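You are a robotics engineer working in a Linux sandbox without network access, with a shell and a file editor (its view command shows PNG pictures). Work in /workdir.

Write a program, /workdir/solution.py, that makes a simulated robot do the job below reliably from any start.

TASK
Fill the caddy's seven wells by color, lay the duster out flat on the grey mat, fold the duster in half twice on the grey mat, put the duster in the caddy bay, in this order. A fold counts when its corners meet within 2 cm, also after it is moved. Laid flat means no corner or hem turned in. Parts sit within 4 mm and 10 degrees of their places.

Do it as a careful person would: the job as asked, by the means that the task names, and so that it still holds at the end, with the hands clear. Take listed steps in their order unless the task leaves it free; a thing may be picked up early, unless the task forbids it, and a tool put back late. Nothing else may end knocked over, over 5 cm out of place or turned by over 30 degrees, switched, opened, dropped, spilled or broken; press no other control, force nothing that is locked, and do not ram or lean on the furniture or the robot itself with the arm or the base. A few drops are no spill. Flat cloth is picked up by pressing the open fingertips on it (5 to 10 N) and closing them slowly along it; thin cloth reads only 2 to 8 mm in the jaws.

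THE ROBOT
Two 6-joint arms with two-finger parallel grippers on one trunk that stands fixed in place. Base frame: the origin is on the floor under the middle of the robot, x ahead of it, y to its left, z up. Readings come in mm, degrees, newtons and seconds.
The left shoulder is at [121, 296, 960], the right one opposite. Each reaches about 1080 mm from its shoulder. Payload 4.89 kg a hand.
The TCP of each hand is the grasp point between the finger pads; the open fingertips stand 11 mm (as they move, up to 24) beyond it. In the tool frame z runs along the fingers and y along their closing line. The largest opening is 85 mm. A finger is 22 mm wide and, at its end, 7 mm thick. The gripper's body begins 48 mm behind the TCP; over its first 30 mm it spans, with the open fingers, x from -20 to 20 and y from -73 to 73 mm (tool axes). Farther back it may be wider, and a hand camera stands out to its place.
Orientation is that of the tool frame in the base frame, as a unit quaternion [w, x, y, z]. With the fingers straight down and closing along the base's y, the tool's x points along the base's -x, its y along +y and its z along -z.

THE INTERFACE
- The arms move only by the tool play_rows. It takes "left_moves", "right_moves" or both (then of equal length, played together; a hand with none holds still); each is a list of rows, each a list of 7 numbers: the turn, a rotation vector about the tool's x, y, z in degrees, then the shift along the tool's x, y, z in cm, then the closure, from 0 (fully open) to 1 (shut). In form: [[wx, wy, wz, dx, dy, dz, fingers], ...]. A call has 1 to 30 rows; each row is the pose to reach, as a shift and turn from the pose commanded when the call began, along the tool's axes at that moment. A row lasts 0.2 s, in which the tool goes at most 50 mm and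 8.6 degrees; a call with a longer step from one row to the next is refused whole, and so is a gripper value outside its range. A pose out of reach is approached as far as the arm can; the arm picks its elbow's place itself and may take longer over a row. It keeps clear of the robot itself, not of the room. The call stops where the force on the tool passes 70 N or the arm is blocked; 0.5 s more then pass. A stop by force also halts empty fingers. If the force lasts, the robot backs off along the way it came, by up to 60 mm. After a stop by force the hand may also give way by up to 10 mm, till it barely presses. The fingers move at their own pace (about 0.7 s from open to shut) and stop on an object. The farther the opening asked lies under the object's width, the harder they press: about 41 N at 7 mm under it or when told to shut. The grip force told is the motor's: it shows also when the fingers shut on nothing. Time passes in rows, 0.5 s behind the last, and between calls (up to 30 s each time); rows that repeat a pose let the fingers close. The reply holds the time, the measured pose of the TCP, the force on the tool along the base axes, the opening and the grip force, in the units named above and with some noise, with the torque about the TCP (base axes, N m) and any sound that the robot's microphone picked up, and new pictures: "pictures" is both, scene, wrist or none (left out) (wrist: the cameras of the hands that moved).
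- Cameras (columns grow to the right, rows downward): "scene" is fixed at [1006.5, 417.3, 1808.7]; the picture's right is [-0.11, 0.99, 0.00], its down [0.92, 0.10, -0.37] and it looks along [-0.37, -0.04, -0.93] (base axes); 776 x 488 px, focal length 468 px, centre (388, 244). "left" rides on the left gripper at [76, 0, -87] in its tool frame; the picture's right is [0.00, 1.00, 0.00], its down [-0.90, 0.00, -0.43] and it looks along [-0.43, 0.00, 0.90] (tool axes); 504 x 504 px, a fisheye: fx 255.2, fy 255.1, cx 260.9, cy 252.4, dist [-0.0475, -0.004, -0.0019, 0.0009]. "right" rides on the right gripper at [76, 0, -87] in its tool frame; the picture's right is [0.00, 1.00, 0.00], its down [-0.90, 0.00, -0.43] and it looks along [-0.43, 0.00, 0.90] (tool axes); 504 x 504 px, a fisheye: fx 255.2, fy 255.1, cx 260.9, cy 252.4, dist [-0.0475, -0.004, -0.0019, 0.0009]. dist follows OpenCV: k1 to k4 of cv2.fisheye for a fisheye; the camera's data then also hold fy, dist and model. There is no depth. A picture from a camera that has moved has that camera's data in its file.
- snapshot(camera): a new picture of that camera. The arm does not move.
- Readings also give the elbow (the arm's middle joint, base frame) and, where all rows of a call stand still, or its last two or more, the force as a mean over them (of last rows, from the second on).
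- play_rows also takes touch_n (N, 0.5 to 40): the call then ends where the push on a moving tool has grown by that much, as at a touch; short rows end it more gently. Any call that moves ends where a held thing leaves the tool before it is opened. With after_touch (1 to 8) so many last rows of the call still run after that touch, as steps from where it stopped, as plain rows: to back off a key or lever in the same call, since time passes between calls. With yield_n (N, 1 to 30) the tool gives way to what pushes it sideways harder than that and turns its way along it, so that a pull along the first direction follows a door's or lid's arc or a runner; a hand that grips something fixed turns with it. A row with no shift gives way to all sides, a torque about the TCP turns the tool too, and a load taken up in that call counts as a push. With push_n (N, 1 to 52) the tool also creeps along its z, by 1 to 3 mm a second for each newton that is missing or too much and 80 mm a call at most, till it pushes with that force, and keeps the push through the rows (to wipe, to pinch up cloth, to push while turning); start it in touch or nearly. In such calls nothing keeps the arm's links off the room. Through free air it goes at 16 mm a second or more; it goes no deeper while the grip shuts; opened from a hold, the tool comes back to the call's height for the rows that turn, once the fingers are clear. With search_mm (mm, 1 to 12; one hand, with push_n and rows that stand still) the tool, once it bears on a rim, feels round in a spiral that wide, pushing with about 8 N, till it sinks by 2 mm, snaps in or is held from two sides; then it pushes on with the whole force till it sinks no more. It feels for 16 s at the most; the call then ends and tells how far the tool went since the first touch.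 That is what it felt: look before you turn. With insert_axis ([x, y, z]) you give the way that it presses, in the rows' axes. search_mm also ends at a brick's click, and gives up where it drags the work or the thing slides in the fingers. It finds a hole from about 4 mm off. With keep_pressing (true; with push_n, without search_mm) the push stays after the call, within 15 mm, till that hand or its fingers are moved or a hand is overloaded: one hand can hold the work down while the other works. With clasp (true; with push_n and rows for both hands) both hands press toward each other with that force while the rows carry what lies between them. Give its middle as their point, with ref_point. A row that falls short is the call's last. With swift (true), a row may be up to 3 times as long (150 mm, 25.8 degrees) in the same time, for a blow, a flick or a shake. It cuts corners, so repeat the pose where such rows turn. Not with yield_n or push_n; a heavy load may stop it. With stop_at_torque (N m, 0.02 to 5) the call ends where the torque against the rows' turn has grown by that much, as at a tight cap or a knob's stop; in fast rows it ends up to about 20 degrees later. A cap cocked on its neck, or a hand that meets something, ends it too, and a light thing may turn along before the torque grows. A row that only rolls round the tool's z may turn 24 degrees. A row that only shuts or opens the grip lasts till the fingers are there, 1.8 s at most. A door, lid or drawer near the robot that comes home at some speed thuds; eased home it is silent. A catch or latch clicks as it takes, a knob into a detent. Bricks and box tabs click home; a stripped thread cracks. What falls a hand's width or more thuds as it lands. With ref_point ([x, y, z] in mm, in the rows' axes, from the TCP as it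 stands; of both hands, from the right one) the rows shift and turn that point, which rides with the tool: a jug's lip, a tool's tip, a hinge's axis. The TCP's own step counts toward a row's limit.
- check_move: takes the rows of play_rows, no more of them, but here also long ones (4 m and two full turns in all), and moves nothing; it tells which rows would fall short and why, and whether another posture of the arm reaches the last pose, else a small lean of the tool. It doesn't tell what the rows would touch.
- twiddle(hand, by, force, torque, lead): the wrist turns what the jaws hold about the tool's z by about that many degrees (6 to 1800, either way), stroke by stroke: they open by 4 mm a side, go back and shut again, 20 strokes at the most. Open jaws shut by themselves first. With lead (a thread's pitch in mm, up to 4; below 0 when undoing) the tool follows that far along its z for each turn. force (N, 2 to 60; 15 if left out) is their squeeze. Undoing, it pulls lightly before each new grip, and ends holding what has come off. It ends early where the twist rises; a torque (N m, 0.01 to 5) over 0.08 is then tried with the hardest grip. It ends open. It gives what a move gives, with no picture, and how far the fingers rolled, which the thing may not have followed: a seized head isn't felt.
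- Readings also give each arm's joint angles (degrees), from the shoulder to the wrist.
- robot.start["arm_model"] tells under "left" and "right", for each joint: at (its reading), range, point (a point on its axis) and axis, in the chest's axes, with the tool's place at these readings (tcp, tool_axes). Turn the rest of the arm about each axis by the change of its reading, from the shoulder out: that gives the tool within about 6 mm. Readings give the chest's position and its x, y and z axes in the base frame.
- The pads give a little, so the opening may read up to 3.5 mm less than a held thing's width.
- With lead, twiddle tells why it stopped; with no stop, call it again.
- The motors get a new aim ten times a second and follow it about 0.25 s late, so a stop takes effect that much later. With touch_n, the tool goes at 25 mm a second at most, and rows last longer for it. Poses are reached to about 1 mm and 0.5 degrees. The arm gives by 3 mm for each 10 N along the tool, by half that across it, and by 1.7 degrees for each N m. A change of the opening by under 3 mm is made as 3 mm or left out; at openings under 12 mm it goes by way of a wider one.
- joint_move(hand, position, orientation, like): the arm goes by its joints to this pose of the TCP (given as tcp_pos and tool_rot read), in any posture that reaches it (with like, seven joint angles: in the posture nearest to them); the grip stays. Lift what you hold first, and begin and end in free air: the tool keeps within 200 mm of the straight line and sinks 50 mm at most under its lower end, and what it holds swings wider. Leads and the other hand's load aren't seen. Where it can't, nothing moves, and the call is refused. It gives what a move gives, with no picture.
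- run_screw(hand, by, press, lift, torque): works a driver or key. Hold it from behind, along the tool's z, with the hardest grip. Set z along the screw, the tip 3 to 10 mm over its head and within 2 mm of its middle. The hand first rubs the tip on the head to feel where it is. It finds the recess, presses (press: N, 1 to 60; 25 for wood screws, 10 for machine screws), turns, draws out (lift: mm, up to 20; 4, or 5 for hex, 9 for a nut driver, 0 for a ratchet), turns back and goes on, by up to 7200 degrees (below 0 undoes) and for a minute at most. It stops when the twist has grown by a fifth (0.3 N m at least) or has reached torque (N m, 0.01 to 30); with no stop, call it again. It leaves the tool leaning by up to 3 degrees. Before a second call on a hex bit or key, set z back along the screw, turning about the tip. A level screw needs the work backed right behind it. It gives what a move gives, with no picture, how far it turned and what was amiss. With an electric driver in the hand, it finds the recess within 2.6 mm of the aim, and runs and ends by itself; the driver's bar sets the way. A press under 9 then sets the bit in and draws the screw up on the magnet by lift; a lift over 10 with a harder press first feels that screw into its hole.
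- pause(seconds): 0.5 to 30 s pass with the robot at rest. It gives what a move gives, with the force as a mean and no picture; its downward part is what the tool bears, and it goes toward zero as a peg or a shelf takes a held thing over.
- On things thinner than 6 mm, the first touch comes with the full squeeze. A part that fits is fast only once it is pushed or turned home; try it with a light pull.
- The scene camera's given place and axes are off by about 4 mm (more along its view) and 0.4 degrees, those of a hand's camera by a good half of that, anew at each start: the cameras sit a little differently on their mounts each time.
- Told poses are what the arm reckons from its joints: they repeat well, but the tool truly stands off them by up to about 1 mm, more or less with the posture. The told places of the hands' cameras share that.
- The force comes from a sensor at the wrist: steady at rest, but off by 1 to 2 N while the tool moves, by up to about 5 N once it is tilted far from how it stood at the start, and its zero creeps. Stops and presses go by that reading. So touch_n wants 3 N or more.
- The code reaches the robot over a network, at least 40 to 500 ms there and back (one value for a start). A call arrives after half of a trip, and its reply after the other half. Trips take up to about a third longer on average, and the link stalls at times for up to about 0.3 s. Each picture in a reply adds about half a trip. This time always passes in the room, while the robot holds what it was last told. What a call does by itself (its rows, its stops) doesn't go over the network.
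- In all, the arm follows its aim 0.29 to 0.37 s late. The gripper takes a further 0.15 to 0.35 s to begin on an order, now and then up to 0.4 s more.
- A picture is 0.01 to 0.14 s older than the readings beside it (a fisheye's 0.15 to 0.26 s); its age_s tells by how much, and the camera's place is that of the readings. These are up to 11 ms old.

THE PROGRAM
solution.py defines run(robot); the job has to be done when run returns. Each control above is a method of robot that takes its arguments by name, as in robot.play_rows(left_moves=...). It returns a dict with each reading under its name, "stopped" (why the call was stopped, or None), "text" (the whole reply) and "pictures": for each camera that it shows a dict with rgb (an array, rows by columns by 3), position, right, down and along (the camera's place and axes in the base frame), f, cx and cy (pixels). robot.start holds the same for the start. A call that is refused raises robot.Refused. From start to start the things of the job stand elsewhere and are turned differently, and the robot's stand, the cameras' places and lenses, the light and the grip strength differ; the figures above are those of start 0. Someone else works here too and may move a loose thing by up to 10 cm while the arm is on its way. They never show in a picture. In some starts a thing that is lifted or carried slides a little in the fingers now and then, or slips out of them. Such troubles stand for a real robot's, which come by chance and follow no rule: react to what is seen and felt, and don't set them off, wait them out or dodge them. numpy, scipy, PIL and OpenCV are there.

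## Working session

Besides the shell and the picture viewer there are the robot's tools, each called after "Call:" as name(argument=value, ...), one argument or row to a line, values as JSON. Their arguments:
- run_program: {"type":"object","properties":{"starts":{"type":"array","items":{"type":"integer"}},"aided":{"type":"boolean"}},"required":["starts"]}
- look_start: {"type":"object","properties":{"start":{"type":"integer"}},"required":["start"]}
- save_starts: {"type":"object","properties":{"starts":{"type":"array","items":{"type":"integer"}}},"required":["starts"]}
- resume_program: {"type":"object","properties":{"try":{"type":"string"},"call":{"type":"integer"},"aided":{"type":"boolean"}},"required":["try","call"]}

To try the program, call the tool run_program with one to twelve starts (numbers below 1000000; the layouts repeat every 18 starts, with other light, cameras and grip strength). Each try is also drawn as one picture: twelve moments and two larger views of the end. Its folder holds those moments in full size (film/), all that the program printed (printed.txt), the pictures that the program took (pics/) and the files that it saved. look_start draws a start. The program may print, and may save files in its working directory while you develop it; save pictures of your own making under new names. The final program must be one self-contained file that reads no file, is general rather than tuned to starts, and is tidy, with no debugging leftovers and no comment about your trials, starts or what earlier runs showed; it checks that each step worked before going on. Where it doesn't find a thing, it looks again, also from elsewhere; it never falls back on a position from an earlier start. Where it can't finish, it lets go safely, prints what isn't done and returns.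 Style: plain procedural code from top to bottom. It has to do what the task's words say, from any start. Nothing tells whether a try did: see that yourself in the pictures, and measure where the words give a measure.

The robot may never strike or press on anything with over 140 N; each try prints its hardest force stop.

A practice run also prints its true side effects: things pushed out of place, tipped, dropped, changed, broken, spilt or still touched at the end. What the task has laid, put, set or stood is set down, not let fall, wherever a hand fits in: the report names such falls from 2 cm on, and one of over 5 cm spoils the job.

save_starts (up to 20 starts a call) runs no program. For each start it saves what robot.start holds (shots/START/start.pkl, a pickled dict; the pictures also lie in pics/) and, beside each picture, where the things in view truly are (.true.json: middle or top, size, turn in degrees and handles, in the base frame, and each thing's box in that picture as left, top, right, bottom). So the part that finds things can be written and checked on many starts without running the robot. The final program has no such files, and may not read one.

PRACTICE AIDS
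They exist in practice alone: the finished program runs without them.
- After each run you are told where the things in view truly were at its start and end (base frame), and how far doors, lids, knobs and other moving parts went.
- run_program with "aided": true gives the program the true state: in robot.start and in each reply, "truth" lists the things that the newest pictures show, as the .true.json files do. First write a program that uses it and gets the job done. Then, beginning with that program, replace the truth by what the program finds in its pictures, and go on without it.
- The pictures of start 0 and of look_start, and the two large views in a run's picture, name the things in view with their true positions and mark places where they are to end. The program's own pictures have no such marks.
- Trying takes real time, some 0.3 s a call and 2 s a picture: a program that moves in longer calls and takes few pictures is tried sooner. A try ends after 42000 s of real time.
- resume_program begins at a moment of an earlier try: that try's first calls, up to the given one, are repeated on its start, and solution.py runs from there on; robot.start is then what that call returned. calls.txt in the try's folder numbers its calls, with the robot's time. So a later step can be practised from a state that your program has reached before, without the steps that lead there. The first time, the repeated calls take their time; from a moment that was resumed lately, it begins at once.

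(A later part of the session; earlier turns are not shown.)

```bash
cd /workdir/dev; sed -n 1,430p cloth.py
```

```text
# ---------------------------------------------------------------- seeing the duster

SIDE = 298.0                               # of the flat duster
EDGE = -260.0                              # of the bench, from the mat's middle
OVERHANG = 17.0                            # lets the fingers take the duster by its faces
PIN = 24.5                                 # from a fold to the finger that holds the cloth down beside it
CLOSE_LOOK = 915.0                         # height of a hand's camera with its fingers just clear of the parts
NEAREST_PINCH = 385.0                      # to a shoulder: a folded arm doesn't press evenly
LATE, TOO_LATE = 4200.0, 6000.0            # seconds; from the first on a doubtful fold is kept, at the second the job is given up


def late():
    return S['now']['clock'] > LATE


def yellowness(rgb):
    return np.nan_to_num((rgb[..., :2].min(-1) - rgb[..., 2]) / (rgb[..., :2].max(-1) + 20.0))


def disc(radius):
    return cv2.getStructuringElement(cv2.MORPH_ELLIPSE, (2 * radius + 1, 2 * radius + 1))


def duster_outline(pic, z=MAT_TOP + 2.0, second=None):
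    """Points 1 mm apart round the largest strongly yellow patch of the bench, counter-clockwise; None if there is none.
    A second picture fills in what is out of the first one's view."""
    grid = plan_grid((130.0, 10.0), (560.0, 330.0), 1.0)
    plan = colours(pic, grid, z)
    yellow = cv2.GaussianBlur(yellowness(np.where(np.isnan(plan), colours(second, grid, z), plan) if second else plan), (0, 0), 1.0)
    if np.sum(yellow > 0.36) < 1500:
        return None
    level = np.percentile(yellow[yellow > 0.36], 75)
    core = cv2.morphologyEx(np.uint8(yellow > 0.66 * level), cv2.MORPH_OPEN, disc(2))
    mask = cv2.morphologyEx(cv2.dilate(core, disc(4)) & (yellow > 0.42 * level), cv2.MORPH_CLOSE, disc(2))
    rings = cv2.findContours(mask, cv2.RETR_EXTERNAL, cv2.CHAIN_APPROX_NONE)[0]
    if not rings:
        return None
    column, row = max(rings, key=cv2.contourArea)[::-1, 0].T
    ring = ndimage.gaussian_filter1d(grid[row, column], 1.5, axis=0, mode='wrap')
    run = np.cumsum(dist(ring, np.roll(ring, 1, 0)))
    return np.column_stack([np.interp(np.arange(run[-1]), run, c, period=run[-1]) for c in ring.T])


def share(ring):
    """How much of the flat duster an outline covers."""
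    return cv2.contourArea(np.float32(ring)) / SIDE ** 2


def cross(a, b):
    return a[..., 0] * b[..., 1] - a[..., 1] * b[..., 0]


def stretch(ring, first, last):
    return np.roll(ring, -first, 0)[:(last - first) % len(ring) + 1]


def line_through(points):
    along, spot = cv2.fitLine(np.float32(points), cv2.DIST_HUBER, 1.0, 0.01, 0.01).reshape(2, 2).astype(float)
    return spot, along * np.sign(along @ (points[-1] - points[0]) + 1e-9)


def meeting(a, b):
    return a[0] + a[1] * cross(b[0] - a[0], b[1]) / (cross(a[1], b[1]) + 1e-9)


def four_corners(ring):
    """Where the four sides of a roughly square-cornered outline meet, counter-clockwise."""
    marks = np.sort(cv2.convexHull(np.float32(ring[::4]), returnPoints=False)[:, 0]) * 4
    hull = ring[marks]
    spans = cross(hull[None, :, None] - hull[:, None, None], hull[None, None, :] - hull[:, None, None])
    i, j = np.unravel_index((spans.max(2) - spans.min(2)).argmax(), spans.shape[:2])
    marks = np.sort(marks[[i, spans[i, j].argmin(), j, spans[i, j].argmax()]])
    sides = [stretch(ring, a, b) for a, b in zip(marks, np.roll(marks, -1))]
    lines = [line_through(side[len(side) // 12:len(side) - len(side) // 12]) for side in sides]
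    return np.array([meeting(lines[k - 1], lines[k]) for k in range(4)])


def side_lengths(ring):
    quad = four_corners(ring)
    return dist(quad, np.roll(quad, -1, 0))


def likely_corners(ring):
    """Points of an outline that may be corners of the cloth: how unlike one each is, its index, and the directions of its two hems."""
    onward, back = (np.roll(ring, -step, 0) - ring for step in (30, -30))
    angle = np.degrees(np.arctan2(cross(onward, back), np.sum(onward * back, 1))) % 360.0
    found = []
    for k in np.flatnonzero((ndimage.minimum_filter1d(angle, 61, mode='wrap') == angle) & (angle < 135.0)):
        hems = stretch(ring, k + 10, k + 70), stretch(ring, k - 70, k - 10)[::-1]
        lines = [line_through(hem) for hem in hems]
        bent = sum(abs(cross(hem - spot, along)).max() for hem, (spot, along) in zip(hems, lines))
        skew = abs(wrap(bearing(lines[1][1]) - bearing(lines[0][1]) - 90.0))
        found.append((min(bent / 5.0, 2.0) + skew / 15.0 + min(dist(meeting(*lines), ring[k]) / 15.0, 1.5), k, lines[0][1], lines[1][1]))
    return found


def hem_at(pic, spot, outward, reach=30.0):
    """Where the yellow ends on a line through `spot`."""
    grid = plan_grid(spot, (reach, 8.0), 0.5, bearing(outward))
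    profile = yellowness(colours(pic, grid, MAT_TOP + 1.0)).mean(0)
    return grid[16, np.convolve(profile, [-1, -1, -1, -1, 0, 1, 1, 1, 1], 'valid').argmax() + 4]


def edge_inside(pic, corner, z):
    """Whether a sharp edge shows near a corner of the folded duster, well inside its outline: a layer that is short or turned in."""
    sharpest, grain = [], []
    for yaw in range(0, 180, 20):
        grid = plan_grid(corner, (88.0, 88.0), 0.5, yaw)
        plan = np.nan_to_num(colours(pic, grid, z))
        yellow = cv2.GaussianBlur(yellowness(plan), (0, 0), 2.0)
        inside = (0.5 * ndimage.distance_transform_edt(yellow > 0.6 * np.percentile(yellow, 95)) > 13.0) & (dist(grid, corner) < 75.0)
        if not inside.any():
            return True
        bend = abs(ndimage.gaussian_filter(tone(plan[..., :2].mean(2)), (5.0, 2.0), order=(0, 2)))[inside]
        sharpest.append(bend.max())
        grain.append(np.median(bend))
    log('#e%.1f' % (max(sharpest) / np.mean(grain))) #DBG
    return max(sharpest) > 9.8 * np.mean(grain)


def survey():
    """The duster's outline with both hands drawn back; a hand's camera looks at what the scene camera misses."""
    for hand in HANDS + HANDS:
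        park(hand)
    scene = snap('scene')
    ring, spots = duster_outline(scene), np.array([(0.0, -60.0), (300.0, -60.0), (0.0, 160.0), (300.0, 160.0), (-200.0, -150.0)])
    dbg_cloth('survey') #DBG
    if ring is not None:
        half = np.array(scene['rgb'].shape[1::-1]) / 2
        cut = ring[(abs(project(scene, np.insert(ring, 2, MAT_TOP, 1)) - half) > half - 3.0).any(1)]
        if not len(cut) and share(ring) > 0.08:
            return ring
        spots = [(cut if len(cut) else ring).mean(0) - [0.0, 30.0], *spots]
    for spot in spots:
        ring = duster_outline(scene, second=without_hand(look_from(S['lead'], spot, 1100.0, 0.0)))
        park(S['lead'])
        log('# second look') #DBG
        if ring is not None and share(ring) > 0.08:
            return ring
    raise Trouble('the duster is not to be seen')


def view_over(centre, yaw, height):
    """A picture from above, taken along `yaw`, which makes it truest across that line."""
    hand, aside = S['lead'], 0.4 * (height - CLOSE_LOOK)
    views = [(at(centre + side * aside * heading(a), height) - rot(a, 8.0) @ LENS, rot(a, 8.0))
             for side, rot in ((-1.0, reach_rot), (1.0, tool_rot)) for a in (yaw, yaw + 180.0)]
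    views = [view for view in views if margin(hand, *view) > 0.0]
    if views:
        travel(hand, *views[0], 0.0)
    return without_hand(look(hand) if views else look_from(hand, centre, height, 0.0))


# ---------------------------------------------------------------- planning for one or both hands

def tip_pose(tip, R, opening=0.0):
    """The TCP's place with the fingertips over `tip` and their lowest edge at its height."""
    return tip - finger_length(opening) * R[:, 2] + 11.0 * abs(R[2, 0]) * UP


def arm_gap(poses):
    """The least gap between the two arms, taken as chains of balls."""
    chains = []
    for hand, (p, R) in poses.items():
        base, elbow, fore, neck, wrist, _ = posture(hand, p, R)[2]
        side, flange = neck - fore, p - 110.0 * R[:, 2]
        links = [(base + side, elbow + side, 70.0), (elbow, fore, 50.0), (neck, wrist, 50.0), (wrist, flange, 50.0), (flange, p, 30.0), (flange, p + R @ LENS, 30.0)]
        chains.append(np.concatenate([np.linspace([*a, radius], [*b, radius], 12) for a, b, radius in links]))
    a, b = chains[0][:, None], chains[-1]
    return np.min(np.linalg.norm(a[..., :3] - b[:, :3], axis=2) - a[..., 3] - b[:, 3]) if len(chains) > 1 else np.inf


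def reaching(hand, tip, R, opening=0.0):
    """TCP and rotation that bring the fingertips to `tip`, swung outward as far as the reach asks for, and that swing
    (degrees; infinite if none does). Near the bench both fingertips stay at one height."""
    height, outward = tip[2] - MAT_TOP, np.cross(at(tip - shoulder(hand), 0.0), UP)
    pivots = [R[:, 1] * np.sign(R[:, 1] @ outward + 1e-9)] * int(height < 20.0) + [outward] * int(height > 10.0)
    for axis, swing in itertools.product(pivots, range(0, 58, 3)):
        Q = turn(axis, swing) @ R
        if min(margin(hand, tip_pose(tip + rise * UP, Q), Q) for rise in (0.0, 70.0 * (height < 20.0))) > 6.0:
            return tip_pose(tip, Q, opening), Q, swing
    return tip_pose(tip, R, opening), R, np.inf


def splayed(tip, yaw, other):
    """The tool's rotation along `yaw`, leaning away from the other hand's fingertips where they are close."""
    return tool_rot(yaw, np.clip((240.0 - dist(tip, other)) / 5.0, 0.0, 22.0) * np.sign(heading(yaw) @ (other - tip)[:2]))


def plan_ways(ways):
    """Fingertip places and rotations along each hand's way, a list of places and closing directions that begins with the pinch;
    None if the arms can't go there."""
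    choices = []
    for (hand, way), other in zip(ways.items(), reversed(ways.values())):
        choices.append([])
        for side in (90.0, -90.0):
            track = [(tip, splayed(tip, closing + side, near)) for (tip, closing), (near, _) in zip(way, other)]
            poses = [reaching(hand, *stop) for stop in track]
            swings, rolls = np.array([(swing, posture(hand, p, R)[1]) for p, R, swing in poses]).T
            if swings.max() < np.inf and np.all(abs(np.diff(rolls)) < 150.0) and dist(way[0][0], shoulder(hand)) > NEAREST_PINCH:
                above = poses[0][0] + 70.0 * UP, poses[0][1]
                choices[-1].append((swings.max() + 2 * swings[0] + abs(rolls).max() / 10, track, [above] + [stop[:2] for stop in poses]))
    for combination in sorted(itertools.product(*choices), key=lambda c: sum(choice[0] for choice in c)):
        if all(arm_gap(dict(zip(ways, poses))) > 12.0 for poses in zip(*[choice[2] for choice in combination])):
            return dict(zip(ways, [choice[1] for choice in combination]))
    return None


def bar_ways(grips, route):
    """Ways for two hands that hold the ends of a line of cloth. `grips` gives each hand's pinch as place and closing direction,
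    `route` the line's middle, height, bearing from the left hand to the right, and length."""
    ways = {}
    for hand, sign in zip(HANDS, (-0.5, 0.5)):
        xy, closing = grips[hand]
        ways[hand] = [(at(xy, MAT_TOP), closing)]
        across = 90.0 * round(wrap(closing - route[0][2]) / 90.0)
        ways[hand] += [(at(middle + sign * length * heading(yaw), MAT_TOP + z), yaw + across) for middle, z, yaw, length in route]
    return ways


def swung(grips, height, start, yaw):
    """A route that lifts a line of cloth to this height and takes it, turning, to a new place."""
    line = grips['right'][0] - grips['left'][0]
    middle, length = (grips['right'][0] + grips['left'][0]) / 2, np.linalg.norm(line)
    turning = wrap(yaw - bearing(line))
    steps = [(0.0, 60.0), (0.25, height), (0.5, height), (0.75, height), (1.0, height)]
    return [(middle + t * (start - middle), z, bearing(line) + t * turning, length) for t, z in steps]


# ---------------------------------------------------------------- handling cloth

def together(*legs, speed=150.0, **options):
    """Moves hands in step. Each leg gives, by hand, (place, rotation, opening) and the least number of rows."""
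    now = {hand: (*pose(hand), S['opening'][hand]) for stops, _ in legs for hand in stops}
    tracks = {hand: [] for hand in now}
    for stops, rows in legs:
        for hand, old in now.items():
            now[hand] = p, R, _ = [a if b is None else b for a, b in zip(old, (*stops.get(hand, ()), None, None, None))]
            rows = max(rows, np.linalg.norm(p - old[0]) / (0.2 * speed), np.degrees(Rotation.from_matrix(old[1].T @ R).magnitude()) / 8.0)
        for hand in now:
            tracks[hand].append((*now[hand], np.ceil(rows)))
    return play({hand: sample(hand, track, speed) for hand, track in tracks.items()}, **options)


def shifted(hands, shift):
    return {hand: (pose(hand)[0] + shift,) for hand in hands}


def opened(hands, opening):
    return {hand: (None, None, opening) for hand in hands}


def has_cloth(hands):
    return all(0.8 < width(hand) < 18.0 for hand in hands)


def press(grips, opening, push=7.5, floor=MAT_TOP):
    """Sets the open fingertips on the cloth, at a place and with a rotation for each hand."""
    over = lambda z: {hand: (tip_pose(at(xy, floor + z), R, opening), R, opening) for hand, (xy, R) in grips.items()}
    together((over(22.0), 2), (over(7.0), 3))
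    together((opened(grips, opening), 7), push_n=push)


def gather(hands, push=7.5):
    """Closes the pressed fingers slowly along the cloth and eases off."""
    if not together((opened(hands, 0.0), 9), ({}, 2), push_n=push) and 'force' not in (S['now']['stopped'] or ''):
        log('  GATHER CUT', S['now']['text'][:400].replace('\n', ' '), [S['now'][h + '_joint angles'] for h in hands]) #DBG
        together((opened(hands, 0.0), 1), ({}, 3), push_n=push)
    log('  gathered', [(round(force(hand)[2], 1), width(hand)) for hand in hands], S['now']['stopped'] or '') #DBG
    together((shifted(hands, 6.0 * UP), 2), ({}, 2))
    return has_cloth(hands)


def follow(tracks, first, last=None, speed=130.0):
    """Takes the held cloth along a part of the planned tracks, keeping each hand as far off its track as it is now.
    Tells whether the cloth is still in the fingers."""
    off = {hand: track[first - 1][1].T @ at(fingertips(hand) - track[first - 1][0], 0.0) for hand, track in tracks.items()}
    legs = [({hand: reaching(hand, tip + at(R @ off[hand], 0.0), R)[:2] for hand, (tip, R) in zip(tracks, stops)}, 1) for stops in zip(*tracks.values())]
    arrived = together(*legs[first:last], speed=speed)
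    if not arrived: log('LOST', [width(hand) for hand in HANDS]) #DBG
    return has_cloth(tracks) and (arrived or together(legs[first:last][-1], speed=speed) or has_cloth(tracks))


def fingertips(hand):
    p, R = pose(hand)
    return p + finger_length(S['opening'][hand]) * R[:, 2]


def hands_apart():
    return dist(fingertips('left'), fingertips('right'))


def rise_clear(hands):
    """Lifts the empty hands off the bench, drawing the right one aside where the arms would meet."""
    together((shifted(hands, 26.0 * UP), 3))
    (p, R), left = pose('right'), pose('left')
    if arm_gap({'left': left, 'right': (p + 70.0 * UP, R)}) < 25.0:
        aside = [p + at(120.0 * heading(yaw), 15.0) for yaw in range(0, 360, 30)]
        move('right', (max(aside, key=lambda q: min(arm_gap({'left': left, 'right': (q, R)}), 3.0 * margin('right', q, R))), R))
    together((shifted(hands, 35.0 * UP), 2))


def let_go(hands, opening=30.0):
    """Lays down whatever still hangs from the hands, opens and rises."""
    laden = [hand for hand in hands if S['opening'][hand] == 0.0 and has_cloth([hand]) and fingertips(hand)[2] > MAT_TOP + 50.0]
    if len(laden) == 1:
        hand, tip = laden[0], fingertips(laden[0])
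        park(HANDS[hand == 'left'])
        goals = [reaching(hand, at([20.0, -20.0] + 150.0 * heading(yaw), MAT_TOP + 20.0), pose(hand)[1]) for yaw in range(0, 360, 30)]
        move(hand, max(goals, key=lambda goal: dist(goal[0], tip) - goal[2])[:2], speed=130.0)
    elif laden:
        together((shifted(laden, (MAT_TOP + 25.0 - min(fingertips(hand)[2] for hand in laden)) * UP), 1), speed=130.0)
    hands = laden or hands
    together((opened(hands, opening), 3), ({}, 2))
    rise_clear(hands)


def iron(strokes, length=85.0, floor=MAT_TOP):
    """Holds the cloth down with one fingertip while the other slides outward over it, turning out what is turned in.
    `strokes` gives, by hand, the place that is held, the outward direction and the tool's rotation."""
    spread = lambda opening, z: {hand: (tip_pose(at(held + opening / 2 * outward, z[hand]), R, opening), R, opening) for hand, (held, outward, R) in strokes.items()}
    together((spread(14.0, dict.fromkeys(strokes, floor + 35.0)), 2))
    press({hand: (held + 7.0 * outward, R) for hand, (held, outward, R) in strokes.items()}, 14.0, 6.0, floor)
    level = {hand: fingertips(hand)[2] - 11.0 * abs(R[2, 0]) for hand, (_, _, R) in strokes.items()}
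    together(*[(spread(opening, level), 1) for opening in np.linspace(18.0, length, int(length / 5))], ({}, 2), push_n=6.0)
    log('  ironed', [(force(h).round().tolist(), width(h)) for h in strokes], S['now']['stopped'] or '') #DBG
    together(({hand: (pose(hand)[0] + 8.0 * UP, None, 85.0) for hand in strokes}, 2))
    together((shifted(strokes, 40.0 * UP), 1))


def level_spot(xy, R, opening, inward):
    """The nearest place inward where both fingertips stand on one side of the mat's edge."""
    for spot in xy + np.arange(0.0, 45.0, 3.0)[:, None] * inward:
        first, second = ((abs(spot + side * (opening / 2 + 3.0) * R[:2, 1]) < MAT_HALF).all() for side in (-1.0, 1.0))
        if first == second:
            return spot
    return xy


def arrive(poses):
    """Brings the hands to their poses one after the other; where the arms would meet on the way, in the other order."""
    for first in (S['lead'], *HANDS):
        order = sorted(poses, key=lambda hand: hand != first)
        if all(travel(hand, *poses[hand]) for hand in order):
            return True
        for hand in order[::-1] + order:
            park(hand)
    return False


def hover(tracks, opening):
    """Brings the hands over the pinches that their tracks begin with."""
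    rotation = {hand: reaching(hand, *track[0])[1] for hand, track in tracks.items()}
    return arrive({hand: (tip_pose(tracks[hand][0][0] + 70.0 * UP, R), R, opening) for hand, R in rotation.items()})


def pinch_corners(tracks, corners, opening):
    """Looks at each corner from close above, corrects the aim by what it sees, and pinches."""
    if not hover(tracks, 85.0):
        return False
    grips = {}
    for hand, (corner, inward) in corners.items():
        ring, R = duster_outline(look(hand)), reaching(hand, *tracks[hand][0])[1]
        near = [] if ring is None else ring[dist(ring, corner) < 28.0]
        if len(near) < 20:
            return False
        seen = near[np.argmin(near @ inward)]
        log('  corner', hand, corner, seen - corner) #DBG
        grips[hand] = level_spot(tracks[hand][0][0][:2] + seen - corner, R, opening, inward), R
    press(grips, opening)
    return gather(list(grips))


# ---------------------------------------------------------------- laying the duster flat

def room_to_pinch(xy):
    """Whether the open fingers find the bench here, clear of the caddy."""
    return not over_caddy(xy, 45.0) and xy[1] > EDGE + 22.0


def tip_grips(ring, toward):
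    """Pinches at the likely corners of an outline, those farthest along `toward` first: the corner with its inward direction,
    and the pinch's place with its closing direction."""
    grips = []
    for _, k, onward, back in sorted(likely_corners(ring), key=lambda c: c[0] - ring[c[1]] @ toward):
        for hem, across in itertools.permutations(sorted((onward, back), key=lambda along: -along @ toward)):
            grips.append(((ring[k], unit(onward + back)), (ring[k] + 31.0 * hem + 13.0 * across, bearing(hem))))
    return [grip for grip in grips if room_to_pinch(grip[1][0])]


def drag_by_corner(grips, goal, ahead, stops):
    """Takes the duster by the first corner that the hand reaches and gets hold of, and draws it along `ahead` to the goal.
    `stops` are places on the way, as their distances before the goal and their heights."""
    hand, missed = S['lead'], []
    for (held, (xy, closing)), turning in itertools.product(grips, (1.0, 0.5, 0.0)):
        trailing = closing + turning * wrap(bearing(-ahead) - bearing(held[1]))
        way = [(at(xy, MAT_TOP), closing), (at(xy + 25.0 * ahead, MAT_TOP + 60.0), closing)]
        way += [(at(goal - short * ahead, MAT_TOP + z), trailing) for short, z in (*stops, (30.0, 65.0), (-5.0, 35.0), (0.0, 18.0))]
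        tracks = len(missed) < 3 and closing not in missed and plan_ways({hand: way})
        if tracks:
            log('drag', held[0], round(closing), stops[0]) #DBG
            pinched = pinch_corners(tracks, {hand: held}, 45.0)
            if pinched:
                follow(tracks, 1)
            let_go([hand], 45.0)
            if pinched:
                return
            missed.append(closing)


def drag_onto_mat(ring):
    """Draws the duster low across the mat by one corner, which opens it out behind."""
    goal = np.array([-140.0, -10.0])
    ahead = unit(goal - ring.mean(0))
    drag_by_corner(tip_grips(ring, ahead / 40.0), goal, ahead, [(0.65 * dist(ring, goal).min(), 70.0)])


def lift_from_bay(ring):
    """Takes the duster back to the mat by a pinch near its last fold."""
    hand, bay = S['lead'], on_caddy(BAY)
    spot = bay + [np.clip(ring[abs(ring[:, 1] - bay[1]) < 10.0, 0].max() - bay[0] - 40.0, 0.0, 40.0), 0.0]
    stops = ((spot, 6.0, 0.0), (spot, 60.0, 0.0), (bay - [30.0, 0.0], 290.0, 0.0), ((260.0, -170.0), 290.0, 45.0),
             ((40.0, -190.0), 250.0, 90.0), ((30.0, -130.0), 150.0, 90.0), ((20.0, 30.0), 80.0, 90.0), ((20.0, 70.0), 20.0, 90.0))
    tracks = plan_ways({hand: [(at(xy, MAT_TOP + z), closing) for xy, z, closing in stops]})
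    log('# lift', bool(tracks)) #DBG
    if tracks and hover(tracks, 43.0):
        press({hand: (spot, reaching(hand, *tracks[hand][0])[1])}, 43.0, floor=WELL_FLOOR + 4.0)
        if gather([hand]):
```

```bash
cd /workdir/dev; sed -n 431,860p cloth.py
```

```text
            follow(tracks, 1)
        let_go([hand], 45.0)


def lay_frame():
    """The bearing from the left hand to the right at which both reach well, and the place for the flat duster."""
    return (-80.0, np.array([14.0, -30.0])) if S['oblique'] else (0.0, np.array([0.0, -42.0]))


def plan_lay(grips, side, span, reach, height):
    """Tracks that hang the duster between the hands, stretch it to `span` and lay it down on the mat to one side,
    with the hands ending `reach` beyond the mat's middle; and the way that it is drawn."""
    yaw, centre = lay_frame()
    ahead = heading(yaw + 90.0 * side)
    end = centre + reach * ahead
    route = swung(grips, height, end - (height - 20.0) * ahead, yaw)
    stops = (height - 20.0, height), (height - 45.0, height - 50.0), (80.0, 80.0), (10.0, 25.0), (0.0, 12.0)
    route += [(end - back * ahead, z, route[-1][2], span) for back, z in stops]
    return all(room_to_pinch(xy) for xy, _ in grips.values()) and plan_ways(bar_ways(grips, route)), ahead


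def hang_and_lay(tracks, held, opening):
    """Pinches two corners, hangs the duster taut between them and lays it down; tells whether it is still held."""
    if not (pinch_corners(tracks, held, opening) and follow(tracks, 1, 6)):
        return False
    together(({hand: reaching(hand, *track[6])[:2] for hand, track in tracks.items()}, 8), touch_n=6.0)
    log('  taut', hands_apart().round(), width('left'), width('right')) #DBG
    for k in range(6, len(tracks['left'])):
        (left, _), (right, _) = stops = [tracks[hand][k] for hand in HANDS]
        tips = (left + right) / 2 + np.outer([-0.5, 0.5], hands_apart() * unit(right - left))
        for hand, (_, R), tip, other in zip(HANDS, stops, tips, tips[::-1]):
            tracks[hand][k] = tip, splayed(tip, bearing(R[:, 1]) - 90.0, other)
    return has_cloth(HANDS) and follow(tracks, 7)


def open_out(ring):
    """Opens a bunched duster. Hung from any point, its lowest one is a corner; hung from that, the opposite corner is lowest.
    Stretched between those two, it falls into a triangle, whose short sides are hems."""
    ahead, toward = heading(-15.0), heading(-15.0) / 100.0
    for _ in range(3):
        drag_by_corner(tip_grips(ring, toward), np.array([255.0, -130.0]), ahead, [(360.0, 250.0), (380.0, 425.0), (365.0, 370.0)])
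        ring, toward = survey(), -ahead / 10.0
        log('# rope', round(np.ptp(ring @ ahead))) #DBG
        if np.ptp(ring @ ahead) > 335.0:
            break
    for ends in itertools.product(tip_grips(ring, -ahead / 10.0)[:4], tip_grips(ring, ahead / 10.0)[:4]):
        held, grips = ({hand: end[k] for hand, end in zip(HANDS, ends)} for k in (0, 1))
        tracks, _ = plan_lay(grips, -1, 375.0, 85.0, 240.0)
        if tracks:
            log('# stretch') #DBG
            hang_and_lay(tracks, held, 45.0)
            let_go(HANDS, 45.0)
            break
    ring = survey()
    lay_by_hem(ring, likely_corners(ring))


def lay_hem_down(tracks, ahead):
    """Lets the held hem go, tips it forward and irons it out at both corners."""
    ends, S['ironed'] = {hand: fingertips(hand)[:2] for hand in HANDS}, ahead
    together(({hand: (pose(hand)[0] + at(18.0 * ahead, -5.0), None, 40.0) for hand in HANDS}, 5),
             (shifted(HANDS, at(28.0 * ahead, -5.0)), 3), (shifted(HANDS, at(28.0 * ahead, 35.0)), 2))
    rotation = {hand: reaching(hand, at(ends[hand] + 20.0 * ahead, MAT_TOP), tracks[hand][-1][1])[1] for hand in HANDS}
    for back in (55.0, 25.0):
        iron({hand: (ends[hand] - back * ahead, ahead, rotation[hand]) for hand in HANDS})
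    rise_clear(HANDS)
    for hand in HANDS:
        park(hand, 35.0 * (S['oblique'] and hand == 'left'))


def hem_flaw(ring, a, b):
    """How unlike one whole hem the outline is between two corners. A short one must have a notch, where a pleat ends."""
    chord, hem = ring[b[1]] - ring[a[1]], stretch(ring, a[1], b[1])
    slack, aside = SIDE - np.linalg.norm(chord), cross(hem - hem[0], unit(chord))
    hull = cv2.convexHull(np.float32([*hem, hem.mean(0) + 200.0 * heading(bearing(chord) + 90.0)]))
    notch = max(cv2.pointPolygonTest(hull, tuple(point), True) for point in hem[::3])
    return a[0] + b[0] + max(slack / np.interp(notch, [4.0, 9.0], [20.0, 100.0]), -slack / 4.0 - 2.0) + aside.max() / 20.0 + 9.0 * (slack > 175.0)


def hem_grip(corner, along, other):
    """Place and closing direction of a pinch across the hem that leaves a corner by `along`.
    It is farther along at a narrow corner, and at one that is off the bench."""
    inward = heading(bearing(along) + 90.0 * np.sign(cross(along, other)))
    narrow = np.clip((other @ along - 0.35) / 0.35, 0.0, 1.0)
    spots = corner + np.arange(16.0 + 30.0 * narrow, 70.0, 4.0)[:, None] * along + (30.0 - 9.0 * narrow) * inward
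    return next(filter(room_to_pinch, spots), spots[0]), bearing(inward)


def lay_by_hem(ring, corners, worst=14.0):
    """Hangs the duster from the two likeliest ends of a hem and lays it on the mat; False if no such hem is in reach.
    Where it can be, it is flipped: drawn over itself, so that the held hem comes to lie on top and can be ironed out."""
    hems = [(hem_flaw(ring, a, b), a, b) for a, b in itertools.permutations(corners, 2)]
    unflipped = 2.5 if share(ring) < 0.75 else worst
    choices = [(flaw + unflipped * (not flipped), a, b, flipped) for flaw, a, b in hems if flaw < worst for flipped in (True, False)]
    for _, a, b, flipped in sorted(choices, key=lambda choice: choice[0]):
        order = 1 if (ring[b[1]] - ring[a[1]]) @ heading(lay_frame()[0]) > 0.0 else -1
        ends = dict(zip(HANDS, [(ring[a[1]], a[2], a[3]), (ring[b[1]], b[3], b[2])][::order]))
        tracks, ahead = plan_lay({hand: hem_grip(*end) for hand, end in ends.items()}, order if flipped else -order, SIDE - 36.0, SIDE / 2 - 55.0, 290.0)
        if tracks:
            log('lay', round(_, 1), ring[a[1]].round(), ring[b[1]].round(), ahead.round(), flipped) #DBG
            if hang_and_lay(tracks, {hand: (corner, unit(along + other)) for hand, (corner, along, other) in ends.items()}, 40.0) and flipped and hands_apart() > 225.0:
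                lay_hem_down(tracks, ahead)
            else:
                let_go(HANDS, 45.0)
            return True
    return False


def unfold(ring):
    """Hangs a folded duster from the loose end of its top layer, which lets the other layers fall away; False if that is out of reach."""
    creased = np.array([3.0, 3.0 * (share(ring) < 0.4)])
    return lay_by_hem(ring, [(creased @ (ring[k] > ring.mean(0)), k, *hems) for _, k, *hems in likely_corners(ring)])


def on_mat(ring):
    return bool((abs(ring) < MAT_HALF + 3.0).all())


def corner_lack(ring):
    """The corners that an outline's sides make, and how far it stays from each."""
    quad = four_corners(ring)
    return quad, np.array([dist(ring, corner).min() for corner in quad])


def bluntness(ring, corner):
    """How much of the outline's tip is missing near this corner, going by the hems right beside it."""
    k = dist(ring, corner).argmin()
    return dist(ring, meeting(line_through(stretch(ring, k - 40, k - 14)), line_through(stretch(ring, k + 14, k + 40)))).min()


def corners_out(ring, slack):
    log('#b%d' % max(bluntness(ring, c) for c in four_corners(ring))) #DBG
    return all(max(lack, bluntness(ring, corner)) < slack for corner, lack in zip(*corner_lack(ring)))


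def iron_corners(ring, slack):
    """Irons outward over each corner that is turned in; False if there is none in reach."""
    quad, lacks = corner_lack(ring)
    ironed = False
    for corner, lack in zip(quad[lacks > slack], lacks[lacks > slack]):
        outward = unit(corner - quad.mean(0))
        held, length = corner - (2.0 * lack + 32.0) * outward, min(2.0 * lack + 40.0, 78.0)
        for hand in sorted(HANDS, key=lambda hand: abs(dist(shoulder(hand), held) - 650.0)):
            tracks = plan_ways({hand: [(at(held + along * outward, MAT_TOP), bearing(outward)) for along in (7.0, length / 2)]})
            if tracks and hover(tracks, 14.0):
                log('#i%d' % lack) #DBG
                iron({hand: (held, outward, max((reaching(hand, *stop) for stop in tracks[hand]), key=lambda found: found[2])[1])}, length)
                rise_clear([hand])
                park(hand)
                ironed = True
                break
    return ironed


def lies_flat(ring, slack):
    if share(ring) < 0.88:
        return False
    quad, lack = corner_lack(ring)
    sides = side_lengths(ring)
    dent = max(cv2.pointPolygonTest(np.float32(quad), tuple(point), True) for point in ring[::5])
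    log('flat?', round(share(ring), 3), sides.round(), np.round(lack, 1), round(dent, 1)) #DBG
    return share(ring) > 0.985 - slack / 250.0 and max(SIDE - 8.0 - sides.min(), lack.max() + 1.5, dent - 2.0) < slack and on_mat(ring)


def lay_flat(folded):
    """Drags, hangs and irons the duster till it lies flat on the mat; tells its outline.
    The longer it gets no flatter, the more freely the corners are chosen; once it is nearly flat, the worst ones are taken."""
    chance, widest, stalls, slack, touched_up = np.random.default_rng(int(S['now']['clock'])), 0.0, 0, 10.0, False
    S['ironed'] = np.zeros(2)
    while S['now']['clock'] < TOO_LATE:
        ring = survey()
        if lies_flat(ring, slack):
            ring = measured(ring, MAT_TOP + 2.0)
            if ring is not None and corners_out(ring, slack + 1.0) and plan_fold(crease_line(ring)):
                return ring
            ring = survey()
        touched_up = not touched_up and share(ring) > 0.92 and on_mat(ring) and iron_corners(ring, slack - 2.0)
        if touched_up:
            continue
        slack = min(slack + 0.5 * (share(ring) > 0.92), 14.0)
        stalls = 0 if share(ring) > widest + 0.03 else stalls + 1
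        widest = max(widest, share(ring))
        corners = [((flaw if share(ring) < 0.92 else max(3.0 - flaw, 0.0)) + min(stalls, 2) * chance.random(), *rest) for flaw, *rest in likely_corners(ring)]
        if cv2.pointPolygonTest(np.float32(ring), tuple(on_caddy(BAY)), True) > 20.0:
            lift_from_bay(ring)
        elif ring[:, 0].mean() > MAT_HALF[0]:
            drag_onto_mat(ring)
        elif folded and share(ring) < 0.6 and unfold(ring):
            folded = False
        elif share(ring) < (0.7 if stalls % 4 == 3 else 0.33) or not lay_by_hem(ring, corners, 14.0 if share(ring) > 0.42 else 7.0):
            open_out(ring)
            widest, folded = 0.0, False
    raise Trouble('the duster does not lie flat')


# ---------------------------------------------------------------- the first fold

def midline(ring, yaw):
    """The middles of the two opposite sides of an outline that lie along `yaw`, in that order."""
    quad = four_corners(ring)
    middles = (quad + np.roll(quad, -1, 0)) / 2
    k = np.argmin(middles @ heading(yaw))
    return middles[k], middles[k - 2]


def measured(ring, z):
    """The duster's outline after a close look along its midline; None where that doesn't agree with `ring`.
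    Along the line of sight the place of `ring` is the truer one."""
    near, far = midline(ring, 90.0)
    close = duster_outline(view_over((near + far) / 2, bearing(far - near), 1100.0), z)
    if close is None or abs(share(close) - share(ring)) > 0.08:
        return None
    off = ((near + far) - np.sum(midline(close, 90.0), 0)) / 2
    log('close', round(share(close), 3), side_lengths(close).round(1), four_corners(close).round().astype(int).tolist(), 'off', off.round(1)) #DBG
    return close + (off @ unit(far - near)) * unit(far - near) if np.linalg.norm(off) < 12.0 else None


def crease_line(ring):
    """The ends of the cloth's own midline. Ironing leaves a low ridge, so the ironed half looks narrower than it is."""
    near, far = midline(ring, 90.0)
    across = heading(bearing(far - near) - 90.0)
    slack = SIDE - 1.0 - 2.0 * np.mean([dist(end, (near + far) / 2) for end in midline(ring, bearing(across))])
    return np.array([near, far]) + np.clip(slack / 2, 0.0, 5.0) * round(S['ironed'] @ across) * across


def plan_fold(line):
    """Tracks that lift the duster by this line, trail its halves to the right and lay it down with one end over the bench's edge."""
    along, end = unit(line[1] - line[0]), np.array([188.0 if S['oblique'] else 110.0, EDGE - OVERHANG + dist(*line) / 2])
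    stops = (265.0, 30.0, 124.0), (150.0, 30.0, 106.0), (105.0, 0.0, 93.0), (20.0, 0.0, 22.0), (0.0, 0.0, 12.0)
    for inside, far in itertools.product((25.0, 40.0, 55.0), sorted(HANDS, key=lambda hand: hand != S['lead'])):
        grips = {hand: (line[1] - inside * along if hand == far else line[0] + inside * along, bearing(along) + 90.0) for hand in HANDS}
        route = swung(grips, 165.0, end + [-270.0, 30.0], -90.0 if far == 'left' else 90.0)
        route += [(end + [-back, inward], z, *route[-1][2:]) for back, inward, z in stops]
        tracks = plan_ways(bar_ways(grips, route))
        if tracks:
            log('  plan', inside, far) #DBG
            return tracks
    return None


def fold_once(ring):
    """Doubles the flat duster by hanging it from its midline. A thick pinch has taken more of one half and is let go."""
    line = crease_line(ring)
    log('fold 1', *line, 'mid', *midline(ring, 90.0), 'ironed', S['ironed'].round(1)); dbg_cloth('flat') #DBG
    tracks = plan_fold(line)
    for hand in HANDS:
        park(hand)
    if hover(tracks, 43.0):
        press({hand: (track[0][0], reaching(hand, *track[0])[1]) for hand, track in tracks.items()}, 43.0)
        if gather(HANDS) and max(map(width, HANDS)) < 5.9:
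            follow(tracks, 1)
        let_go(HANDS)


def lies_folded(ring, long_side):
    """Whether an outline is that of the duster folded with its layers on one another: a layer that is off sticks out."""
    if abs(share(ring) * 2.0 * SIDE / long_side - 1.0) > 0.2:
        return False
    quad, lack = corner_lack(ring)
    excess = np.sort(side_lengths(ring)) - [SIDE / 2, SIDE / 2, long_side, long_side]
    dent = max(abs(cv2.pointPolygonTest(np.float32(quad), tuple(point), True)) for point in ring[::5])
    log('folded?', round(share(ring), 3), excess.round(1), lack.round(1), round(dent, 1)); dbg_save(long_side, ring) #DBG
    return excess.max() < 21.0 and excess[-1] * (long_side == SIDE) < 5.0 and excess.min() > -22.0 and lack.max() < 17.0 and dent < 15.0


# ---------------------------------------------------------------- the second fold

def face_rot(hand, tilt):
    """Fingers slanting down toward the bench, one above the other; wrist and camera keep away from the other hand."""
    return turn([1.0, 0.0, 0.0], tilt) @ tool_rot(0.0 if hand == 'left' else 180.0, 7.0)


def jaw_pose(tip, R, opening=0.0):
    """TCP, rotation and opening with the end of the lower finger's pad at `tip`."""
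    return np.asarray(tip, float) + opening / 2 * np.sign(R[1, 1]) * R[:, 1] - finger_length(opening) * R[:, 2], R, opening


def face_leg(xs, ys, z, tilt):
    """A leg that brings the shut fingertips of both hands to these places, slanting as much more as the reach asks for."""
    stops = {}
    for hand, x, y in zip(HANDS, xs, np.broadcast_to(ys, 2)):
        slants = [jaw_pose([x, y, MAT_TOP + z], face_rot(hand, slant)) for slant in np.arange(tilt, 61.0, 3.0)]
        stops[hand] = next((stop for stop in slants if margin(hand, *stop[:2]) > 6.0), slants[-1])
    return stops, 1


def edge_poses(xs, out, z, opening):
    """Poses with the lower fingertips at these places along the bench's edge, so far out from it and so high over it."""
    return {hand: jaw_pose([x, EDGE - out, TABLE + z], face_rot(hand, 50.0 if S['oblique'] else 60.0), opening) for hand, x in zip(HANDS, xs)}


def take_overhang(xs):
    """Brings a finger of each hand up under the cloth that juts over the bench's edge and closes the other one on it."""
    stop = lambda *place: edge_poses(xs, *place)
    together((stop(35.0, -36.0, 85.0), 2))
    for out in (2.8, 5.5):
        together((stop(out, -36.0, 85.0), 4), ({}, 1))
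        if together((stop(out, -12.0, 85.0), 8), touch_n=6.0):
            together((stop(out, 5.0, 85.0), 3), ({}, 1), *[(stop(3.5, 5.0, w), 1) for w in np.linspace(76.0, 0.0, 10)], ({}, 3))
            log('# faces', [width(hand) for hand in HANDS], out) #DBG
            return all(1.2 < width(hand) < 5.5 for hand in HANDS)
    together((stop(35.0, -36.0, 85.0), 2), (stop(35.0, 20.0, 85.0), 2))
    return False


def slip_out():
    """Lifts the upper fingers off the cloth and draws the lower ones out from under it."""
    held = {hand: (fingertips(hand), pose(hand)[1]) for hand in HANDS}
    stop = lambda back, up: {hand: jaw_pose(tip + [0.0, -back, up], R, 16.0) for hand, (tip, R) in held.items()}
    together((stop(0.0, 0.0), 3), ({}, 2), (stop(24.0, 3.0), 5), (stop(50.0, 80.0), 2))


def trailing_corner(pic, x, outward):
    """The near corner, on the side toward `outward`, of the cloth that trails from the hands."""
    end = hem_at(pic, np.array([x, -193.0]), heading(-90.0), 45.0)
    side = hem_at(pic, end + 15.0 * outward + [0.0, 18.0], outward, 35.0)
    return np.array([side[0], hem_at(pic, np.array([side[0], end[1]]) - 14.0 * outward, heading(-90.0), 15.0)[1]])


def bring_end_back(xs, sides):
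    """Lays the held end of the duster on the one that trails under it; False where that one, seen from below now, isn't even."""
    together(face_leg(xs, -108.0, 80.0, 15.0), ({}, 3), speed=100.0)
    pics = [snap(hand) for hand in HANDS]
    corners = np.array([trailing_corner(pic, x, heading(yaw)) for pic, x, yaw in zip(pics, xs, (180.0, 0.0))])
    log('  trailing', corners.round(1).tolist()); dbg_cloth('back') #DBG
    xs, ys = xs + np.mean(corners[:, 0] - sides) - 5.0, corners[:, 1] + 12.5
    together(face_leg(xs, ys + 15.0, 25.0, 40.0), face_leg(xs, ys, 11.0, 45.0), ({}, 2), speed=80.0)
    return late() or not edge_inside(pics[0], corners[0], MAT_TOP + 3.0)


def fold_again(ring):
    """Takes the doubled duster by its jutting end, wipes it over the bench's edge onto the mat and brings that end back onto the other.
    False where it has to be laid out anew."""
    band = ring[abs(ring[:, 1] - EDGE - 8.0) < 8.0]
    if len(band) < 20 or abs(np.ptp(band[:, 0]) - SIDE / 2) > 25.0:
        return False
    sides = np.array([band[:, 0].min(), band[:, 0].max()])
    xs = sides + [16.0, -16.0]
    overhangs = 1.25 * (EDGE - np.array([ring[abs(ring[:, 0] - x) < 10.0, 1].min() for x in xs]))
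    log('# over', overhangs.round()) #DBG
    park(S['lead'])
    if not (abs(overhangs - 20.0).max() < 11.0 and overhangs[1] - overhangs[0] < 9.5 and arrive(edge_poses(xs, 35.0, 70.0, 85.0))):
        return False
    even = True
    if take_overhang(xs):
        dbg_cloth('gripped', 'left') #DBG
        aside = min(0.0, MAT_HALF[0] - 18.0 - sides[1])
        way = [(EDGE - 30.0, 290.0, 15.0), (EDGE - 42.0, 290.0, 15.0), (EDGE - 38.0, 170.0, 15.0), (EDGE - 38.0, 170.0, 15.0),
               (-180.0, 100.0, 15.0), (-50.0, 100.0, 21.0), (32.0, 108.0, 27.0)]
        together(face_leg(xs, EDGE - 5.0, 40.0, 45.0), *[face_leg(xs + aside, *stop) for stop in way], ({}, 2), speed=140.0)
        even = has_cloth(HANDS)
        if even:
            even = bring_end_back(xs + aside, sides + aside)
        else:
            together(face_leg(xs + aside, *way[-1]), face_leg(xs + aside, 32.0, 15.0, 45.0), speed=140.0)
    slip_out()
    return even


# ---------------------------------------------------------------- stowing


def scoop(hand, fold, outward, R):
    """Holds the folded duster down with one fingertip near its fold, while the other slides on the mat and turns the fold up against it.
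    Tells whether the fingers hold just the four layers; where they don't, the next try takes a wider or a narrower flap."""
    def stop(opening, z):
        Q = turn(np.cross(UP, at(outward, 0.0)), np.degrees(4.0 / (max(opening, 12.0) + 7.0))) @ R
        return tip_pose(at(fold - flap * outward, z), Q, opening) + opening / 2 * np.sign(Q[:2, 1] @ outward) * Q[:, 1], Q, opening

    flap = S['flaps'][-1]
    span, push = flap + 17.0, 17.0
    travel(hand, *stop(span, MAT_TOP + 70.0))
    expected, fold = fold, hem_at(look(hand), fold, outward)
    log('# fold seen', round((fold - expected) @ outward, 1), flap) #DBG
    if dist(fold, expected) > 10.0:
        return False
    move(hand, stop(span, MAT_TOP + 26.0), (*stop(span, MAT_TOP + 9.0), 3))
    move(hand, (None, None, None, 8), push_n=push)
    z = pose(hand)[0][2] - stop(span, 0.0)[0][2]
    move(hand, *[stop(opening, z) for opening in np.arange(span - 3.5, 11.0, -3.5)], stop(0.0, z), (None, None, None, 4), push_n=push)
    taken = width(hand)
    move(hand, (pose(hand)[0] + 9.0 * UP, None, None, 2), (None, None, None, 2))
    log('  scooped %s>%s' % (taken, width(hand))); dbg_cloth('scooped', hand) #DBG
    S['flaps'].append(flap + 3.5 * np.sign(5.0 - taken))
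    return width(hand) > 2.2 and taken < (5.6 if len(S['flaps']) < 4 else 8.5)


def stow(ring):
    """Takes the folded duster by the middle of its last fold, swings it round on the mat and draws it over the wall into the bay.
    It never hangs free, which would let its layers part. Tells whether it got as far as the caddy."""
    hand, (loose, fold) = S['lead'], midline(ring, 90.0)
    sight_caddy(hand)
    closing, yaw = bearing(fold - loose), (S['caddy'][1] + 45.0) % 90.0 - 45.0
    outward, pivot = heading(closing), loose + SIDE / 4 * heading(closing - 90.0)
    arm = axes(closing) @ (fold - PIN * outward - pivot)
    swing = zip(np.linspace(closing, yaw + 10.0, 7), np.linspace(0.0, 12.0, 7), [0.0] + [14.0] * 5 + [22.0])
    way = [(at(pivot + (arm + [onward, 0.0]) @ axes(angle), MAT_TOP + z), angle) for angle, onward, z in swing]
    lay = (-140.0, 70.0), (-10.0, 70.0), (46.0, 45.0), (58.0, 22.0), (56.0, 12.0)
    way += [(at(on_caddy(BAY) + step * heading(yaw), WELL_FLOOR + z), yaw) for step, z in lay]
    tracks = plan_ways({hand: way}) if room_to_pinch(fold) else None
    log('stow', bool(tracks)); dbg_cloth('packet') #DBG
    if not tracks:
        return False
    if scoop(hand, fold, outward, reaching(hand, *tracks[hand][0])[1]):
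        follow(tracks, 1, speed=80.0)
    there = over_caddy(fingertips(hand)[:2])
    let_go([hand], 24.0 if there else PIN + 10.0)
    return there


def well_folded(ring, long_side, toward, z):
    """Checks the folded duster's outline, then looks closely at its loose corner, which lies `toward` from its middle."""
    if ring is None or late() or not lies_folded(ring, long_side):
        return ring is not None and late()
    quad = four_corners(ring)
    corner = quad[np.argmax(quad @ heading(toward))]
    pic = view_over(corner - 21.0 * heading(toward), 90.0, CLOSE_LOOK)
    dbg_save('close%d' % toward if z != MAT_TOP + 3.0 else 'doubled', ring, pic) #DBG
    return not edge_inside(pic, corner, z)


def in_bay():
    """The duster's outline if it lies inside the bay, else None."""
    ring = duster_outline(view_over(on_caddy(BAY), 90.0, 965.0), WELL_FLOOR + 6.0)
    dbg_cloth('stowed') #DBG
    if ring is not None: log('# bay', side_lengths(ring).round(), ((ring - on_caddy(BAY)) @ axes(S['caddy'][1]).T).min(0), ((ring - on_caddy(BAY)) @ axes(S['caddy'][1]).T).max(0)) #DBG
    return ring if ring is not None and abs((ring - on_caddy(BAY)) @ axes(S['caddy'][1]).T).max() < BAY_HALF + 10.0 else None
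```

```bash
cd /workdir/dev; cat st.py; W=2600 python3 st.py 159 222 223 224 226 227 228
```

```text
# st.py RUN [starts]: one line per start
import sys,glob,re,numpy as np
run=sys.argv[1]
fs=sorted(glob.glob('/workdir/runs/%s_start*/log.txt'%run),key=lambda f:int(re.search(r'start(\d+)',f)[1]))
for f in fs:
    s=re.search(r'start(\d+)',f)[1]
    if len(sys.argv)>2 and s not in sys.argv[2:]: continue
    L=open(f).read().split('WELLS')[-1].split('\n'); out=[]
    for l in L:
        w=l.split()
        if len(w)<2: continue
        if w[1]=='TRUE' and w[2] in('survey','stowed','packet') and 'open' in l:
            o=float(re.search(r'open ([\d.]+)',l)[1]); p,a=re.search(r'pairs (\d+) all (\d+)',l).groups()
            t='%s%d'%({'survey':'','stowed':'B','packet':'P'}[w[2]],round(o*100))+('/a'+a if int(a)<80 else '/p'+p if int(p)<70 and o<.6 else '')
            if not out or out[-1]!=t: out.append(t)
        elif w[1]=='drag': out.append('d')
        elif w[1]=='lay': out.append('L'+w[2]+('' if w[-1]=='True' else 'n'))
        elif w[1]=='flat?':
            v=re.findall(r'\[([^\]]*)\]',l); out[-1]+='(%d)'%max(map(float,v[1].split()))
        elif w[1]=='fold': out.append('F')
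        elif w[1]=='overhang': out.append('R%d'%float(w[2]))
        elif w[1]=='taken': out.append('t'+'|'.join(x for x in w[-2:] if float(x)<20))
        elif w[1]=='scooped': out.append('s'+w[2])
        elif w[1] in('LOST','TROUBLE','SHORT'): out.append(w[1])
        elif w[1].startswith('#'): out.append(' '.join(w[1:]))
    print(s,'D' if int(s)%18 in(0,2,4,5,8,11,13,17) else 'H',' '.join(out)[:int(__import__('os').environ.get('W',330))])
222 H # bench [ 1.5 -0.4] 0.14 37 d SHORT 77 L2.4 97(6) L3.6 97(6) #b3 F 50/p21 #e6.2 # over [28. 22.] # faces [2.8, 1.9] 2.8 #e21.2 26/a19 L10.7 43 L4.8 34 d 41 # rope 356 # stretch 50 L5.7 96(14) L3.3 98(9) #i9 99(4) #b11 F 49/p27 #e6.1 # over [25. 18.] # faces [2.5, 2.5] 2.8 #e5.4 26/a14 #e6.7 P26/a14 # fold seen 1.0 24.5 s3.1>2.8 B27/a17 # bay [148. 155. 151. 149.] [-76.8 -81.72] [81.13 71.28] #e5.6 #DONE
223 H # bench [1.1 1.6] -0.57 34 d 44 L7.9 32/p47 d 28/p63 # rope 275 d 31/p69 # rope 261 d 29 # rope 276 # stretch 68 L4.6 68 L4.4 81 L2.4 84 L4.0 96(7) #b5 F 49/p22 #e5.5 # over [22. 19.] # faces [2.4, 2.4] 2.8 #e6.3 27/a20 #e5.9 P27/a20 # fold seen 3.5 24.5 s5.1>1.2 25/a20 #e8.7 P25/a20 # fold seen 0.5 21.0 s5.1>1.5 25/a19 #e5.6 P25/a19 # fold seen -0.5 17.5 s1.5>1.5 23/a22 L8.5 40 L5.3 49 L6.1 TROUBLE
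224 D # bench [-0.8 -0.2] 0.16 32 d 70 L7.6 64 L4.9 97(6) #b3 F 50/p9 #e5.9 # over [18. 14.] SHORT # faces [1.9, 1.9] 2.8 #e6.4 27/a13 #e7.0 P27/a13 # fold seen -1.5 24.5 s2.7>2.7 B28/a29 # bay [149. 152. 171. 152.] [-78.36 -76.23] [84.19 93.11] 28/a29 # lift True 28 L8.5n 23 d 31/p53 # rope 291 d 28/p49 # rope 238 d 30/p65 # rope 262 # stretch 36 L10.8 SHORT SHORT SHORT SHORT SHORT SHORT SHORT 80 L3.5 76 L5.3 98(5) #b3 F 50/p27 #e6.8 # over [25. 23.] SHORT # faces [1.9, 2.3] 2.8 #e6.7 27/a29 #e9.4 P27/a29 # fold seen -1.5 24.5 s7.6>6.8 26/a28 #e8.6 P26/a28 # fold seen -7.0 21.0 s5.7>2.7 24/a28 TROUBLE
226 H # bench [ 1.2 -0.9] 0.33 34 d 50 L5.7 SHORT 97(18) #i18 98(15) L2.8 98(14) L4.5 87 L4.0 100(18) #i18 100(11) L5.4 100(13) #i13 99(8) #b12 99 L5.5 97(15) #i15 98(9) L5.4 98(14) #i14 99(7) #b2 F 52/p12 #e5.8 # over [15. 17.] # faces [2.0, 2.0] 2.8 #e5.8 26/a17 #e5.8 P26/a17 # fold seen 0.0 24.5 s5.1>4.7 B26/a13 # bay [151. 153. 151. 147.] [-81.17 -80.79] [76.77 78.19] #e5.9 #DONE
227 D # bench [ 2.6 -0.9] 0.4 37 d 68 L6.0 39 d 41 # rope 334 d 46 # rope 380 # stretch 45 L6.9 62 L13.6n 81 L5.1 94(14) L3.7 92(8) L3.5 98(4) #b4 F 50/p15 #e7.4 # over [16. 20.] SHORT SHORT # faces [2.3, 2.3] 2.8 #e7.0 26/a22 #e6.6 P26/a22 # fold seen 2.5 24.5 s6.5>3.2 27/a27 #e6.6 P27/a27 # fold seen -1.0 21.0 s3.6>3.2 B26/a16 # bay [151. 157. 159. 148.] [-76.27 -81.69] [82.48 77.99] #e6.3 #DONE
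228 H # bench [ 2.2 -0.3] 0.07 36 d 76 L2.2 97(7) #b5 F 51/p10 #e5.7 # over [21. 22.] # faces [2.0, 2.0] 2.8 #e5.9 27/a10 #e6.2 P27/a10 # fold seen -1.0 24.5 s7.1>4.8 25/a12 #e11.3 25/a12 L10.9 40 d 43 # rope 321 d 41 # rope 369 # stretch 40 d 49 # rope 322 d 26 # rope 263 d 22 # rope 196 # stretch 38 L10.0 50 L8.6 38 d 44 # rope 341 # stretch 41 L4.5 TROUBLE
```

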